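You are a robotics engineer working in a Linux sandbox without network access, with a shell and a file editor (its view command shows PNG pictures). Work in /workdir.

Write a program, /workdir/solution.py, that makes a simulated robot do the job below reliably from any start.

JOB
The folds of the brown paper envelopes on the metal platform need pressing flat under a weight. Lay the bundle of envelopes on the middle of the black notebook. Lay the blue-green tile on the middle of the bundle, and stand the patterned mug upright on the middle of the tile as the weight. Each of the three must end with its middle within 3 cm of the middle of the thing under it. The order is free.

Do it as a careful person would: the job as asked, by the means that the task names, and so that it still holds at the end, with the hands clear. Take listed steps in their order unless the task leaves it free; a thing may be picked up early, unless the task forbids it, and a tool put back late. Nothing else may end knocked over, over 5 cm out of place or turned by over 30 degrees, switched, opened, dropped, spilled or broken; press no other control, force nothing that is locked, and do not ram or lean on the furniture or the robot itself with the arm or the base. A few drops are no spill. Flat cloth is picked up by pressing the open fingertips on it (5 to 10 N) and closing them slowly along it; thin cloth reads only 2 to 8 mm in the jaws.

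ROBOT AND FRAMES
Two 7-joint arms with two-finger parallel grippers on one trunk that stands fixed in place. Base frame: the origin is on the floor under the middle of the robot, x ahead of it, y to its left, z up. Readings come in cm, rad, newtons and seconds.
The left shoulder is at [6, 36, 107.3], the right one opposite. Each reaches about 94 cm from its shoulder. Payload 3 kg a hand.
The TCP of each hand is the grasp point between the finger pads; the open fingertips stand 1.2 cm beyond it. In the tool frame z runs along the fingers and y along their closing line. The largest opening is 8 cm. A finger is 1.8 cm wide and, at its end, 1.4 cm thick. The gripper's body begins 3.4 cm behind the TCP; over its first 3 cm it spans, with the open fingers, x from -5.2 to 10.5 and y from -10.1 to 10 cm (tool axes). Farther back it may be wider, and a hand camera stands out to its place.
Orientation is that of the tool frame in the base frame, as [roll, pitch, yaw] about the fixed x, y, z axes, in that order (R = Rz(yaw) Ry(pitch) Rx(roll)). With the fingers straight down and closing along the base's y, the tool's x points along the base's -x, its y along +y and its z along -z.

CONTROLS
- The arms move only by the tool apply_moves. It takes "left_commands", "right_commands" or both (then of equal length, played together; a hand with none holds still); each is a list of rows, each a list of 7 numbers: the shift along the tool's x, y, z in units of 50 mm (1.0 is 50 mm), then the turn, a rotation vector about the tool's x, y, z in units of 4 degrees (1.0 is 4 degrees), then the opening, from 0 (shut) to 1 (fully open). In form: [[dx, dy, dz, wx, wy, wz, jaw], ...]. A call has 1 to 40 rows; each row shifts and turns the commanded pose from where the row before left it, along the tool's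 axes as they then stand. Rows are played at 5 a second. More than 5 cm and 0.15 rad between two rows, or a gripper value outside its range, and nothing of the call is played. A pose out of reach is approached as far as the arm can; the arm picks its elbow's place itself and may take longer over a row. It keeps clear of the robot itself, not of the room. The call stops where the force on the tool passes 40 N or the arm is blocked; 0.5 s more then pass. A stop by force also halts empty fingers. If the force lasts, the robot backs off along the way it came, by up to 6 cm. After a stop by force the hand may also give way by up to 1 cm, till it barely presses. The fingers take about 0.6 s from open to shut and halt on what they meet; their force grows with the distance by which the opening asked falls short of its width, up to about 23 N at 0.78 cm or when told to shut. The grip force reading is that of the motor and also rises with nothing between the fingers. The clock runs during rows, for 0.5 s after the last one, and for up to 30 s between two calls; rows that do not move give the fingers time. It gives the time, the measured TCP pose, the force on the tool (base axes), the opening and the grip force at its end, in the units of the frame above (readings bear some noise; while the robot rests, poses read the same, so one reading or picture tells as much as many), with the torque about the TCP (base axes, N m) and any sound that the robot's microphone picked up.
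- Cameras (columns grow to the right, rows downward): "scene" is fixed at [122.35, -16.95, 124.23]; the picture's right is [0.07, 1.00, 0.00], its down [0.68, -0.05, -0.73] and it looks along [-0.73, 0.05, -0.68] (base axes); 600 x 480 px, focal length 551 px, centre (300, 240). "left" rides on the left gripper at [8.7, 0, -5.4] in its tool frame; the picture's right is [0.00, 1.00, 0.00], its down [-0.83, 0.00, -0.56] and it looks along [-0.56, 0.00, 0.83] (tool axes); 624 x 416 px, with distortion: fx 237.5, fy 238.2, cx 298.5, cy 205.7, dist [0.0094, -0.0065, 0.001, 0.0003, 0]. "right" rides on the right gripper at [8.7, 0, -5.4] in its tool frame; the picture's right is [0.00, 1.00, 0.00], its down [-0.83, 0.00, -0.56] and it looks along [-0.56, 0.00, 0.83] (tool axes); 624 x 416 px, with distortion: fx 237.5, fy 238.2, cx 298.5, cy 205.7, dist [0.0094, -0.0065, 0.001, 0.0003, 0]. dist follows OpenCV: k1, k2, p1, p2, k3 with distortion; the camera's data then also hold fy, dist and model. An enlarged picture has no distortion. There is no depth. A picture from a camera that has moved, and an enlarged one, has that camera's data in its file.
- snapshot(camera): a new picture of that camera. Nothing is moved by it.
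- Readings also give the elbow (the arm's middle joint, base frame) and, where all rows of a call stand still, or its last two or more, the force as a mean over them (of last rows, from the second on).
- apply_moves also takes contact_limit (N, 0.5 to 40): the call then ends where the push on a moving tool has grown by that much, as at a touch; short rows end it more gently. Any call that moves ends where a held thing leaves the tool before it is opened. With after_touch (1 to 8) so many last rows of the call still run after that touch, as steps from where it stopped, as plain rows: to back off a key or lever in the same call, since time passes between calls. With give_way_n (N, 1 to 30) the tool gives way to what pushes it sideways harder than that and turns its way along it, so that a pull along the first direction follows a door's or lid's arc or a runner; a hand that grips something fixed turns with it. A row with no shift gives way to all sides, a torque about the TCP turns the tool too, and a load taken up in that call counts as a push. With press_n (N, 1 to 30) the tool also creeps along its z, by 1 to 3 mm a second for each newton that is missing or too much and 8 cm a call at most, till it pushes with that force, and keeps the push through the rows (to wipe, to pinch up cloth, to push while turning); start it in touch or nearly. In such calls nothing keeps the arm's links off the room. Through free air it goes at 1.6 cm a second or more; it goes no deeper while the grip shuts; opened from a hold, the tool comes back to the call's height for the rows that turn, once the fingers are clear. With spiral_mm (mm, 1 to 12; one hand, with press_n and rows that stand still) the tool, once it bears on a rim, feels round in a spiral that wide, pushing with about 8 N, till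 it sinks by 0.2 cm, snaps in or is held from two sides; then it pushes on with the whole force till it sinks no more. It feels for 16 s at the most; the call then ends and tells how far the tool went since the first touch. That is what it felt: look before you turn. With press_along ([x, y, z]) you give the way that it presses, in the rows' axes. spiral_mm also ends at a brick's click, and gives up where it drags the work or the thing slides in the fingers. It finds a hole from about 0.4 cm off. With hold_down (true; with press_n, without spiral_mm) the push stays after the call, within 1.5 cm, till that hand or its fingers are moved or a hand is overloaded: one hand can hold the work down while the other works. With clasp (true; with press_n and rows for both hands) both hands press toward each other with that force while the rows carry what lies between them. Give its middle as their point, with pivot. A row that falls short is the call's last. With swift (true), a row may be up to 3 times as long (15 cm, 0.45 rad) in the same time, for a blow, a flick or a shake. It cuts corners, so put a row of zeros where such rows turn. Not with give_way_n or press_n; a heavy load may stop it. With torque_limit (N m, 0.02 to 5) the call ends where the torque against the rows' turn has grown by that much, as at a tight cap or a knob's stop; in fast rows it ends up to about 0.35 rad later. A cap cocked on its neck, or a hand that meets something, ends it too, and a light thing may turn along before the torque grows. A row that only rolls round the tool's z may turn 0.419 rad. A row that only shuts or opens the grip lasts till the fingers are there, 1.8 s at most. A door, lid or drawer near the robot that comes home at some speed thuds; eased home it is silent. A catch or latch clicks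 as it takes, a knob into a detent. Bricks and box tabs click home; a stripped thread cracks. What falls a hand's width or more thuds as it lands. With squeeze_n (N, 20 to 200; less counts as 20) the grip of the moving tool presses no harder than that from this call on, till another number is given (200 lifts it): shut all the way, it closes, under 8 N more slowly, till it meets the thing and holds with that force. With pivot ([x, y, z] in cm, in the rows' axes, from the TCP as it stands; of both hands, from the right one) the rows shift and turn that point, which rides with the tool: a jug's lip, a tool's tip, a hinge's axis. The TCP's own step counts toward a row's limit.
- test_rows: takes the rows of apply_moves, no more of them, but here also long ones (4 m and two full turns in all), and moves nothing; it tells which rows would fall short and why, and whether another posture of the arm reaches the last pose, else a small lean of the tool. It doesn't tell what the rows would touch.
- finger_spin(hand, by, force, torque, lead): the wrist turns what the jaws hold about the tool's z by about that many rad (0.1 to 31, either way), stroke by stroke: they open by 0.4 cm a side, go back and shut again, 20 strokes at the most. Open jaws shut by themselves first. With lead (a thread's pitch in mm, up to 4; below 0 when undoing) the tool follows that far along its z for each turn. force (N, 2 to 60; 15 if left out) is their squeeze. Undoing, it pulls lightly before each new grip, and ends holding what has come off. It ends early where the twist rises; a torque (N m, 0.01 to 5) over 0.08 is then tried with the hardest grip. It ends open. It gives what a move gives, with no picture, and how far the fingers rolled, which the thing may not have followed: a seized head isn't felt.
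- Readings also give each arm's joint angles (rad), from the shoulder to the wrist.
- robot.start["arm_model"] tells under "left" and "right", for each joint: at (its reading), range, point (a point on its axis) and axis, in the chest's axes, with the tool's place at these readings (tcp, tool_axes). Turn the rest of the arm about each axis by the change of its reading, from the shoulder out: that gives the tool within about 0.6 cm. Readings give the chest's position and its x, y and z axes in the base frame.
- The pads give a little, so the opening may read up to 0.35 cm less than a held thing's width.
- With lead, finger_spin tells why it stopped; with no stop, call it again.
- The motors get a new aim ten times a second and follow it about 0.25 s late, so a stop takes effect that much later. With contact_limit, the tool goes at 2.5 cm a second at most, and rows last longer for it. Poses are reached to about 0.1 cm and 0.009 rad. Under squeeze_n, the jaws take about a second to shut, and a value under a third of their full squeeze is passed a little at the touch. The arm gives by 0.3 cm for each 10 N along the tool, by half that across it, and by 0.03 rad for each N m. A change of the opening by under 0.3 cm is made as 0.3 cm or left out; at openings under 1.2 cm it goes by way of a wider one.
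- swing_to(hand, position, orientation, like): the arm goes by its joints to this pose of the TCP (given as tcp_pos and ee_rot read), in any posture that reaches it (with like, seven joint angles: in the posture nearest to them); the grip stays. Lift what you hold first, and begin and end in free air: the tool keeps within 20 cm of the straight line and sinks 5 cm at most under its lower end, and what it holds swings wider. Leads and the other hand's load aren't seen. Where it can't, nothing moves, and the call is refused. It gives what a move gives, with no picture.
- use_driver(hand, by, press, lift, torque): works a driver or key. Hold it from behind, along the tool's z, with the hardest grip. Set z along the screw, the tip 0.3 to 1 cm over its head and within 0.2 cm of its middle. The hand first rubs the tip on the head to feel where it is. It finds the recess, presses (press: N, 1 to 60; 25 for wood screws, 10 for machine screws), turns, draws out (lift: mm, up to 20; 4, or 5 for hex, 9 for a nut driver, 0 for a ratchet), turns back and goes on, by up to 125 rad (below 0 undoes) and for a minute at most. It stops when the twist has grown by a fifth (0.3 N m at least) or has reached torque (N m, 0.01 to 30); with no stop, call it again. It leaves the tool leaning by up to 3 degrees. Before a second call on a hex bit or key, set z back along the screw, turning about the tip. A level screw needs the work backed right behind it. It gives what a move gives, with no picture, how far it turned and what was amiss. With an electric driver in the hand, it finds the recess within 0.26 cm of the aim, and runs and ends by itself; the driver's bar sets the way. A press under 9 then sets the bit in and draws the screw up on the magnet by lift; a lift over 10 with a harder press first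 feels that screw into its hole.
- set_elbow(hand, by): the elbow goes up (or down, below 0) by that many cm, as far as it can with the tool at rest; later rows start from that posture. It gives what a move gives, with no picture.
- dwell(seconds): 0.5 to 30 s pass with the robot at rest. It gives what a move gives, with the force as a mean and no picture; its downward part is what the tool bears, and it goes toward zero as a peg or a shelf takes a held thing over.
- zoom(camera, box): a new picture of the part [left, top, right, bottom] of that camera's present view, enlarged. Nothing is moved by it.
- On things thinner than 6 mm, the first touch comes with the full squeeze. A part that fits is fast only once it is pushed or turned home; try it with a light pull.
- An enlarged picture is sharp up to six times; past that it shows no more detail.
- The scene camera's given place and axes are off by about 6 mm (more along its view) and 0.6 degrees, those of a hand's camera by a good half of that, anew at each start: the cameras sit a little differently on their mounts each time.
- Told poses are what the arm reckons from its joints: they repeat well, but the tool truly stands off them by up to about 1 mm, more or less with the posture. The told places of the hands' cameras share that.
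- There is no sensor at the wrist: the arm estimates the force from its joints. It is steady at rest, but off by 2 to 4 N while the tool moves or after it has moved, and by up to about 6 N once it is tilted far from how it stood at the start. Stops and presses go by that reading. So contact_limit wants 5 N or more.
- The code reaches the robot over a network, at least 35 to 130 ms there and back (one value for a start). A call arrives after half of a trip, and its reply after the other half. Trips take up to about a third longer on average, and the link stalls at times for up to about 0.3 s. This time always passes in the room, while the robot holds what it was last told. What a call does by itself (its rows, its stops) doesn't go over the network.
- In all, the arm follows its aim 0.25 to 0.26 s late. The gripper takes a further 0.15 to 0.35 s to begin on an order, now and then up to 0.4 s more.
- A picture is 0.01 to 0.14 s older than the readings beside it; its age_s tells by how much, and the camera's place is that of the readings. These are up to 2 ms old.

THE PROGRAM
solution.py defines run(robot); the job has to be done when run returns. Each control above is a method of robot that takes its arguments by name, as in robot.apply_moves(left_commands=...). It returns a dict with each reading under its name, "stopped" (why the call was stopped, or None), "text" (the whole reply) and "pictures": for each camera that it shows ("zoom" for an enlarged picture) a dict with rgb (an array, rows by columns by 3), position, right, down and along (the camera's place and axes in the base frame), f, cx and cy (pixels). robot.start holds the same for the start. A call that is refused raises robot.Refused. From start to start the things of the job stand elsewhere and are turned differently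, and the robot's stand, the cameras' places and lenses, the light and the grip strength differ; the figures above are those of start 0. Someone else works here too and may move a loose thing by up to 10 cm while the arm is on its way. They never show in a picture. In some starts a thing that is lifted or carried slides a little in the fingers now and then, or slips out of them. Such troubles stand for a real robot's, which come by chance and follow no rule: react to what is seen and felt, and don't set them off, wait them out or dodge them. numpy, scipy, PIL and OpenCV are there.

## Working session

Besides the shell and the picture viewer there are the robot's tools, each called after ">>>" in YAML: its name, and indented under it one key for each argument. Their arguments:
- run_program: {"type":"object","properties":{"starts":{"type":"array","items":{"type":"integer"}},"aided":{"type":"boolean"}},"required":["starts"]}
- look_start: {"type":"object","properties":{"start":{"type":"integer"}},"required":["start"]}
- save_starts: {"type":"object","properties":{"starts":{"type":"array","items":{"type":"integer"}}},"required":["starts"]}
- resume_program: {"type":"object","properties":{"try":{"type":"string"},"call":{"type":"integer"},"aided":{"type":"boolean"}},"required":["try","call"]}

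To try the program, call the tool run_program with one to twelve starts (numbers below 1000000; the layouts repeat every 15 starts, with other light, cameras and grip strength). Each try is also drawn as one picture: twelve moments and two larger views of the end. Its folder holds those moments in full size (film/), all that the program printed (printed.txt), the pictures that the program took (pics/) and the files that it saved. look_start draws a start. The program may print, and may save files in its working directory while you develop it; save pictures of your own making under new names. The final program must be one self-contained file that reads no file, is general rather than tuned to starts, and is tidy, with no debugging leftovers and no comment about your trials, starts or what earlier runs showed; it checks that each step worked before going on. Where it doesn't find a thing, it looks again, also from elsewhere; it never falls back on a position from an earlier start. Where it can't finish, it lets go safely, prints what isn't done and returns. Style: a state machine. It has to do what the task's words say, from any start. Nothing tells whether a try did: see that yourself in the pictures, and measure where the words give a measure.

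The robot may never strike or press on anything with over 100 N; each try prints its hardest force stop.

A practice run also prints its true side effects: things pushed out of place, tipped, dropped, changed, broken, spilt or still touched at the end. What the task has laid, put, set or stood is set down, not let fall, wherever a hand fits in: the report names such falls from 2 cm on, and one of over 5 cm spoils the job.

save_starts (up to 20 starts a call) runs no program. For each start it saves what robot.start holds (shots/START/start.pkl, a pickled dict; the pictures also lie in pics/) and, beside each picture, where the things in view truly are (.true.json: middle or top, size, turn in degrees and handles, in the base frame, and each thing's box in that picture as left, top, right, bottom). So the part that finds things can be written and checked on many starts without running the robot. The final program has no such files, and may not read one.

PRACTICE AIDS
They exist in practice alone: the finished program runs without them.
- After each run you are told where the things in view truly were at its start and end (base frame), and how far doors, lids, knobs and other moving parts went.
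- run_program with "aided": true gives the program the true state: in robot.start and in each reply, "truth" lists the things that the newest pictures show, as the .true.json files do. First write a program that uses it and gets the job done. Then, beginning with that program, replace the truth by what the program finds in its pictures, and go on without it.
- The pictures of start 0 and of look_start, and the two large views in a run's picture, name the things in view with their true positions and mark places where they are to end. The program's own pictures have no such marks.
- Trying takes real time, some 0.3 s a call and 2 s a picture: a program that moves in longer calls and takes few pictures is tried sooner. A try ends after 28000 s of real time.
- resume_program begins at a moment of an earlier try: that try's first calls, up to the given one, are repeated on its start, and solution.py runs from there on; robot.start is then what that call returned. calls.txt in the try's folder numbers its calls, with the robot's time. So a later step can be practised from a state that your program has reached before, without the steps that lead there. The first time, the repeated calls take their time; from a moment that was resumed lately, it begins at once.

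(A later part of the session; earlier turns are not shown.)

>>> run_program:
  starts: [2]
  aided: true

```text
start 2: the program ran to its end; ended at 72 s after 56 calls; force stops 0; side effects: none; picture: runs/009_start2/film.png
truly, at the start (base frame, cm): bundle of envelopes middle [61.1, -15.5, 57.5], turned 45.0 degrees; notebook middle [50.1, 4.9, 57.5], turned 45.0 degrees; glazed tile middle [70.8, -27.2, 57.2], turned 45.0 degrees; patterned mug middle [39.8, 19.8, 62.1], turned 127.0 degrees
truly, at the end (base frame, cm): bundle of envelopes middle [61.1, -15.5, 57.5], turned 45.0 degrees; notebook middle [50.2, 4.9, 57.5], turned 45.0 degrees; glazed tile middle [70.8, -27.2, 57.2], turned 45.0 degrees; patterned mug middle [40.9, 17.8, 62.1], turned 125.0 degrees; hop-up platform middle [55.1, -5.0, 28.4], turned -60.0 degrees
g [40.6, 18.8, 62.1] 126.0 0 [56.8, 67.4]
    truth patterned mug [40.6, 18.8, 62.1] 126.0 0 [56.8, 67.4]
===== opp lean
    truth patterned mug [40.6, 18.8, 62.1] 126.0 0 [56.8, 67.4]
    truth patterned mug [40.6, 18.8, 62.1] 126.0 0 [56.8, 67.4]
-- rim t 30.1 
    left [44.18, 13.96, 64.76] F [-0.3, 1.0, -0.9] T [-0.01, -0.04, -0.03] w 4.0 0.1 err [ 0.08 -0.03  0.06] 0.005
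-- grip t 32.3 
    left [44.17, 14.02, 64.91] F [-1.1, 1.4, 2.1] T [0.38, 0.23, -0.03] w 0.6 43.2 
    right [53.35, -27.85, 81.32] F [-1.6, -0.7, -0.5] T [-0.07, -0.23, 0.09] w 8.0 0.1 
    truth patterned mug [40.8, 18.6, 62.1] 126.0 1 [56.8, 67.5]
-- lift t 34.4 
    left [44.14, 13.99, 67.28] F [-0.1, 2.8, -5.8] T [-0.36, -0.18, -0.06] w 0.6 43.0 err [-0.03 -0.03 -0.13] 0.010
    truth patterned mug [40.8, 18.5, 64.3] 126.0 3 [58.7, 69.9]
    truth patterned mug [40.9, 18.5, 64.3] 126.0 3 [58.7, 69.9]
-- down t 43.1 stopped in row 17 (left hand): the force on the tool changed by as much as was asked; the 
    left [44.19, 13.95, 65.09] F [-0.2, 0.4, -3.1] T [-0.14, -0.22, -0.17] w 0.6 43.3 err [ 0.03 -0.03  0.81] 0.007
    truth patterned mug [40.9, 18.5, 62.2] 126.0 3 [56.6, 67.7]
    truth patterned mug [41.1, 18.2, 62.1] 126.0 0 [56.8, 67.4]
    truth patterned mug [41.1, 18.2, 62.1] 126.0 0 [56.8, 67.4]
===== side
    truth patterned mug [41.1, 18.2, 62.1] 126.0 0 [56.8, 67.4]
    truth patterned mug [41.1, 18.2, 62.1] 126.0 0 [56.8, 67.4]
-- rim t 53.9 
    left [40.46, 13.1, 65.96] F [0.1, 1.6, 0.7] T [-0.21, -0.11, -0.08] w 4.0 0.0 err [ 0.03  0.04 -0.14] 0.006
-- grip t 56.5 
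    left [40.53, 13.13, 66.13] F [-0.9, 4.0, 2.6] T [0.19, -0.27, -0.1] w 0.45 42.8 
    right [53.36, -27.85, 81.32] F [-1.3, -0.6, -0.5] T [-0.05, -0.22, 0.09] w 8.0 0.0 
    truth patterned mug [41.1, 18.1, 62.2] 125.0 1 [56.8, 67.6]
-- lift t 58.5 
    left [40.51, 13.13, 68.51] F [-1.0, 1.0, -7.0] T [-0.21, -0.26, -0.05] w 0.45 43.4 err [-0.02  0.   -0.12] 0.016
    truth patterned mug [41.1, 18.0, 64.4] 125.0 3 [58.8, 70.0]
    truth patterned mug [41.1, 18.0, 64.4] 125.0 3 [58.8, 70.0]
-- down t 67.5 stopped in row 17 (left hand): the force on the tool changed by as much as was asked; the 
    left [40.48, 13.09, 66.24] F [-0.3, 0.5, -5.5] T [-0.09, -0.14, -0.03] w 0.45 42.9 err [-0.03 -0.04  0.74] 0.004
    truth patterned mug [41.1, 18.0, 62.2] 125.0 2 [56.7, 67.7]
    truth patterned mug [40.9, 17.8, 62.1] 125.0 0 [56.8, 67.4]
    truth patterned mug [40.9, 17.8, 62.1] 125.0 0 [56.8, 67.4]
```

```bash
cd /workdir; d=$(ls -d runs/* | tail -1); grep -v "^{\|    right" $d/printed.txt | cut -c1-120 | head -24;  python3 -c "
from PIL import Image
import glob
f=sorted(glob.glob('$d/pics/*.png'))
z=[x for x in f if 'zoom' in x]; l=[x for x in f if 'left' in x and 'zoom' not in x]
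im=Image.new('RGB',(1560,694))
for i,x in enumerate([l[1],l[3],l[5],z[0],z[1],l[-1]]):
    p=Image.open(x); im.paste(p.resize((520,347)),((i%3)*520,(i//3)*347))
im.save('v.png')
"
```

```text
    truth patterned mug [39.8, 19.8, 62.1] 127.0 0 [56.8, 67.4]
    truth patterned mug [39.8, 19.8, 62.1] 127.0 0 [56.8, 67.4]
===== opp
    truth patterned mug [39.8, 19.8, 62.1] 127.0 0 [56.8, 67.4]
    truth patterned mug [39.8, 19.8, 62.1] 127.0 0 [56.8, 67.4]
-- rim t 7.6 
    left [43.4, 15.04, 65.3] F [-1.3, 0.9, 0.9] T [-0.12, -0.14, -0.2] w 4.0 0.0 err [ 0.02 -0.01  0.  ] 0.002
-- grip t 9.8 
    left [43.4, 15.13, 65.43] F [-4.1, 1.6, 6.1] T [0.51, 0.2, 0.04] w 0.68 42.7 
    truth patterned mug [39.9, 19.7, 62.1] 126.0 1 [56.7, 67.6]
-- lift t 11.9 
    left [43.39, 15.12, 67.77] F [0.1, 1.6, -5.6] T [-0.3, -0.04, -0.11] w 0.6 43.0 err [-0.01 -0.01 -0.16] 0.021
    truth patterned mug [40.2, 19.4, 63.9] 126.0 8 [57.8, 69.9]
    truth patterned mug [40.2, 19.4, 63.9] 126.0 8 [57.8, 69.9]
-- down t 20.2 stopped in row 14 (left hand): the force on the tool changed by as much as was asked; the 
    left [43.42, 14.99, 66.03] F [-0.4, 3.2, -4.5] T [-0.39, -0.13, -0.12] w 0.6 42.2 err [ 0.02 -0.13  1.26] 0.009
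    truth patterned mug [40.2, 19.3, 62.2] 126.0 7 [56.2, 68.2]
    truth patterned mug [40.6, 18.8, 62.1] 126.0 0 [56.8, 67.4]
    truth patterned mug [40.6, 18.8, 62.1] 126.0 0 [56.8, 67.4]
===== opp lean
    truth patterned mug [40.6, 18.8, 62.1] 126.0 0 [56.8, 67.4]
    truth patterned mug [40.6, 18.8, 62.1] 126.0 0 [56.8, 67.4]
-- rim t 30.1 
    left [44.18, 13.96, 64.76] F [-0.3, 1.0, -0.9] T [-0.01, -0.04, -0.03] w 4.0 0.1 err [ 0.08 -0.03  0.06] 0.005
```

View /workdir/v.png

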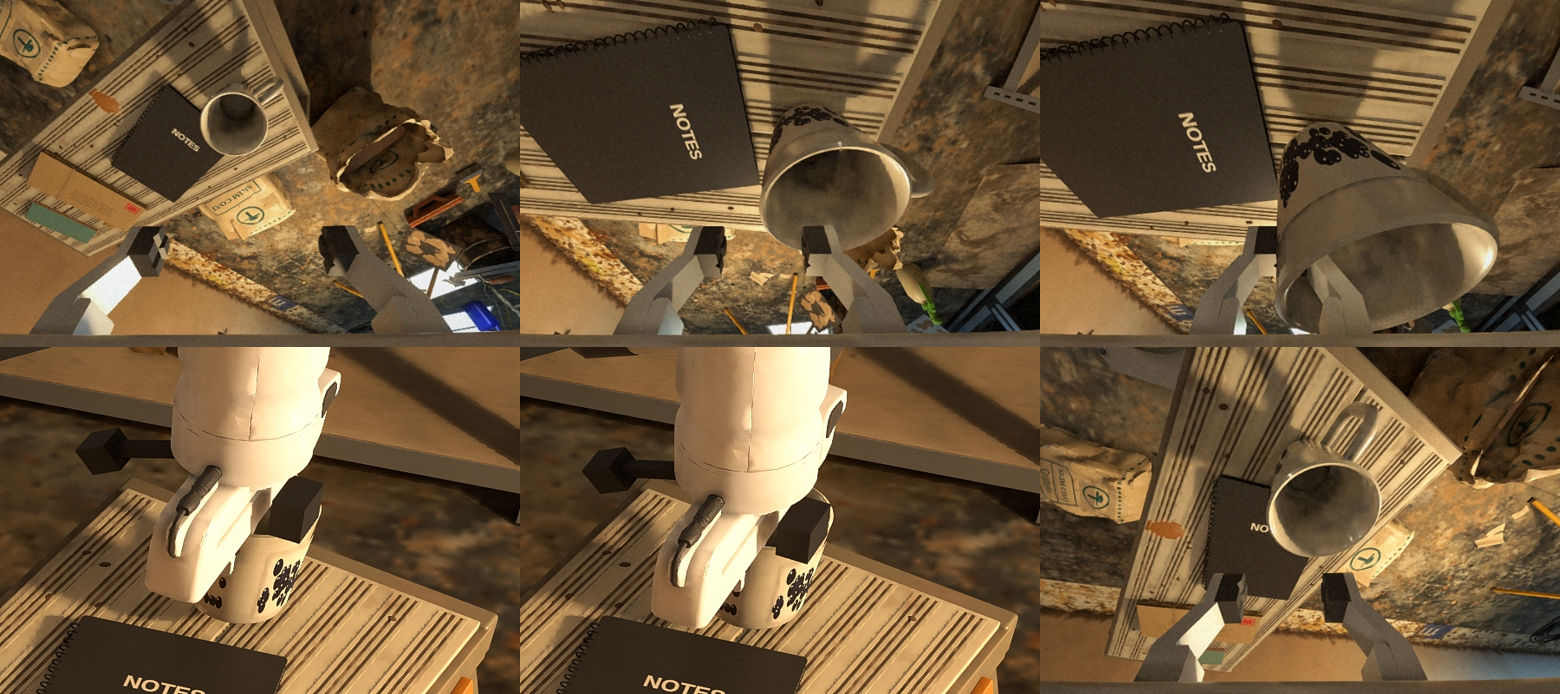

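```bash
cd /workdir; cat > dev/vz.py <<'EOF'
import numpy as np, cv2, pickle, json
def project(pic,P):
    d=P-pic['position']; z=d@pic['along']; zz=np.maximum(z,1e-3)
    x=d@pic['right']/zz; y=d@pic['down']/zz
    if 'dist' in pic:
        k1,k2,p1,p2,k3=pic['dist']; r=np.minimum(x*x+y*y,4); g=1+r*(k1+r*(k2+r*k3))
        x,y=x*g+2*p1*x*y+p2*(r+2*x*x), y*g+p1*(r+2*y*y)+2*p2*x*y
    return pic['cx']+pic['f']*x, pic['cy']+pic.get('fy',pic['f'])*y
def truth(s):
    th={}
    for c in ['scene','left','right']:
        for t in json.load(open(f'/workdir/shots/{s}/pics/000_{c}.true.json'))['things']: th[t['name']]=t
    return th
def start(s): return pickle.load(open(f'/workdir/shots/{s}/start.pkl','rb'))
def ortho(pic,c,a,L,W,z,res):
    u=np.array([np.cos(a),np.sin(a),0]); n=np.array([-u[1],u[0],0])
    i,j=np.meshgrid(np.arange(-L/2,L/2,res),np.arange(W/2,-W/2,-res))
    P=np.array([c[0],c[1],z])+i[...,None]*u+j[...,None]*n
    x,y=project(pic,P)
    return cv2.remap(pic['rgb'],x.astype('f4'),y.astype('f4'),cv2.INTER_LINEAR)
EOF
python3 - <<'EOF'
import sys; sys.path.insert(0,'dev')
from vz import *
rows=[]
for s,c in ((7,(51.6,-1.4)),(12,(55.1,-5)),(17,(55.1,-5)),(18,(55.1,2.1))):
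    d=start(s)
    rows.append(np.hstack([ortho(d['pictures'][k],c,np.radians(-59.5),110,50,56.8,0.2) for k in('scene','left','right')]))
cv2.imwrite('v.png',np.vstack(rows)[...,::-1])
EOF
```

```text
(no output)
```

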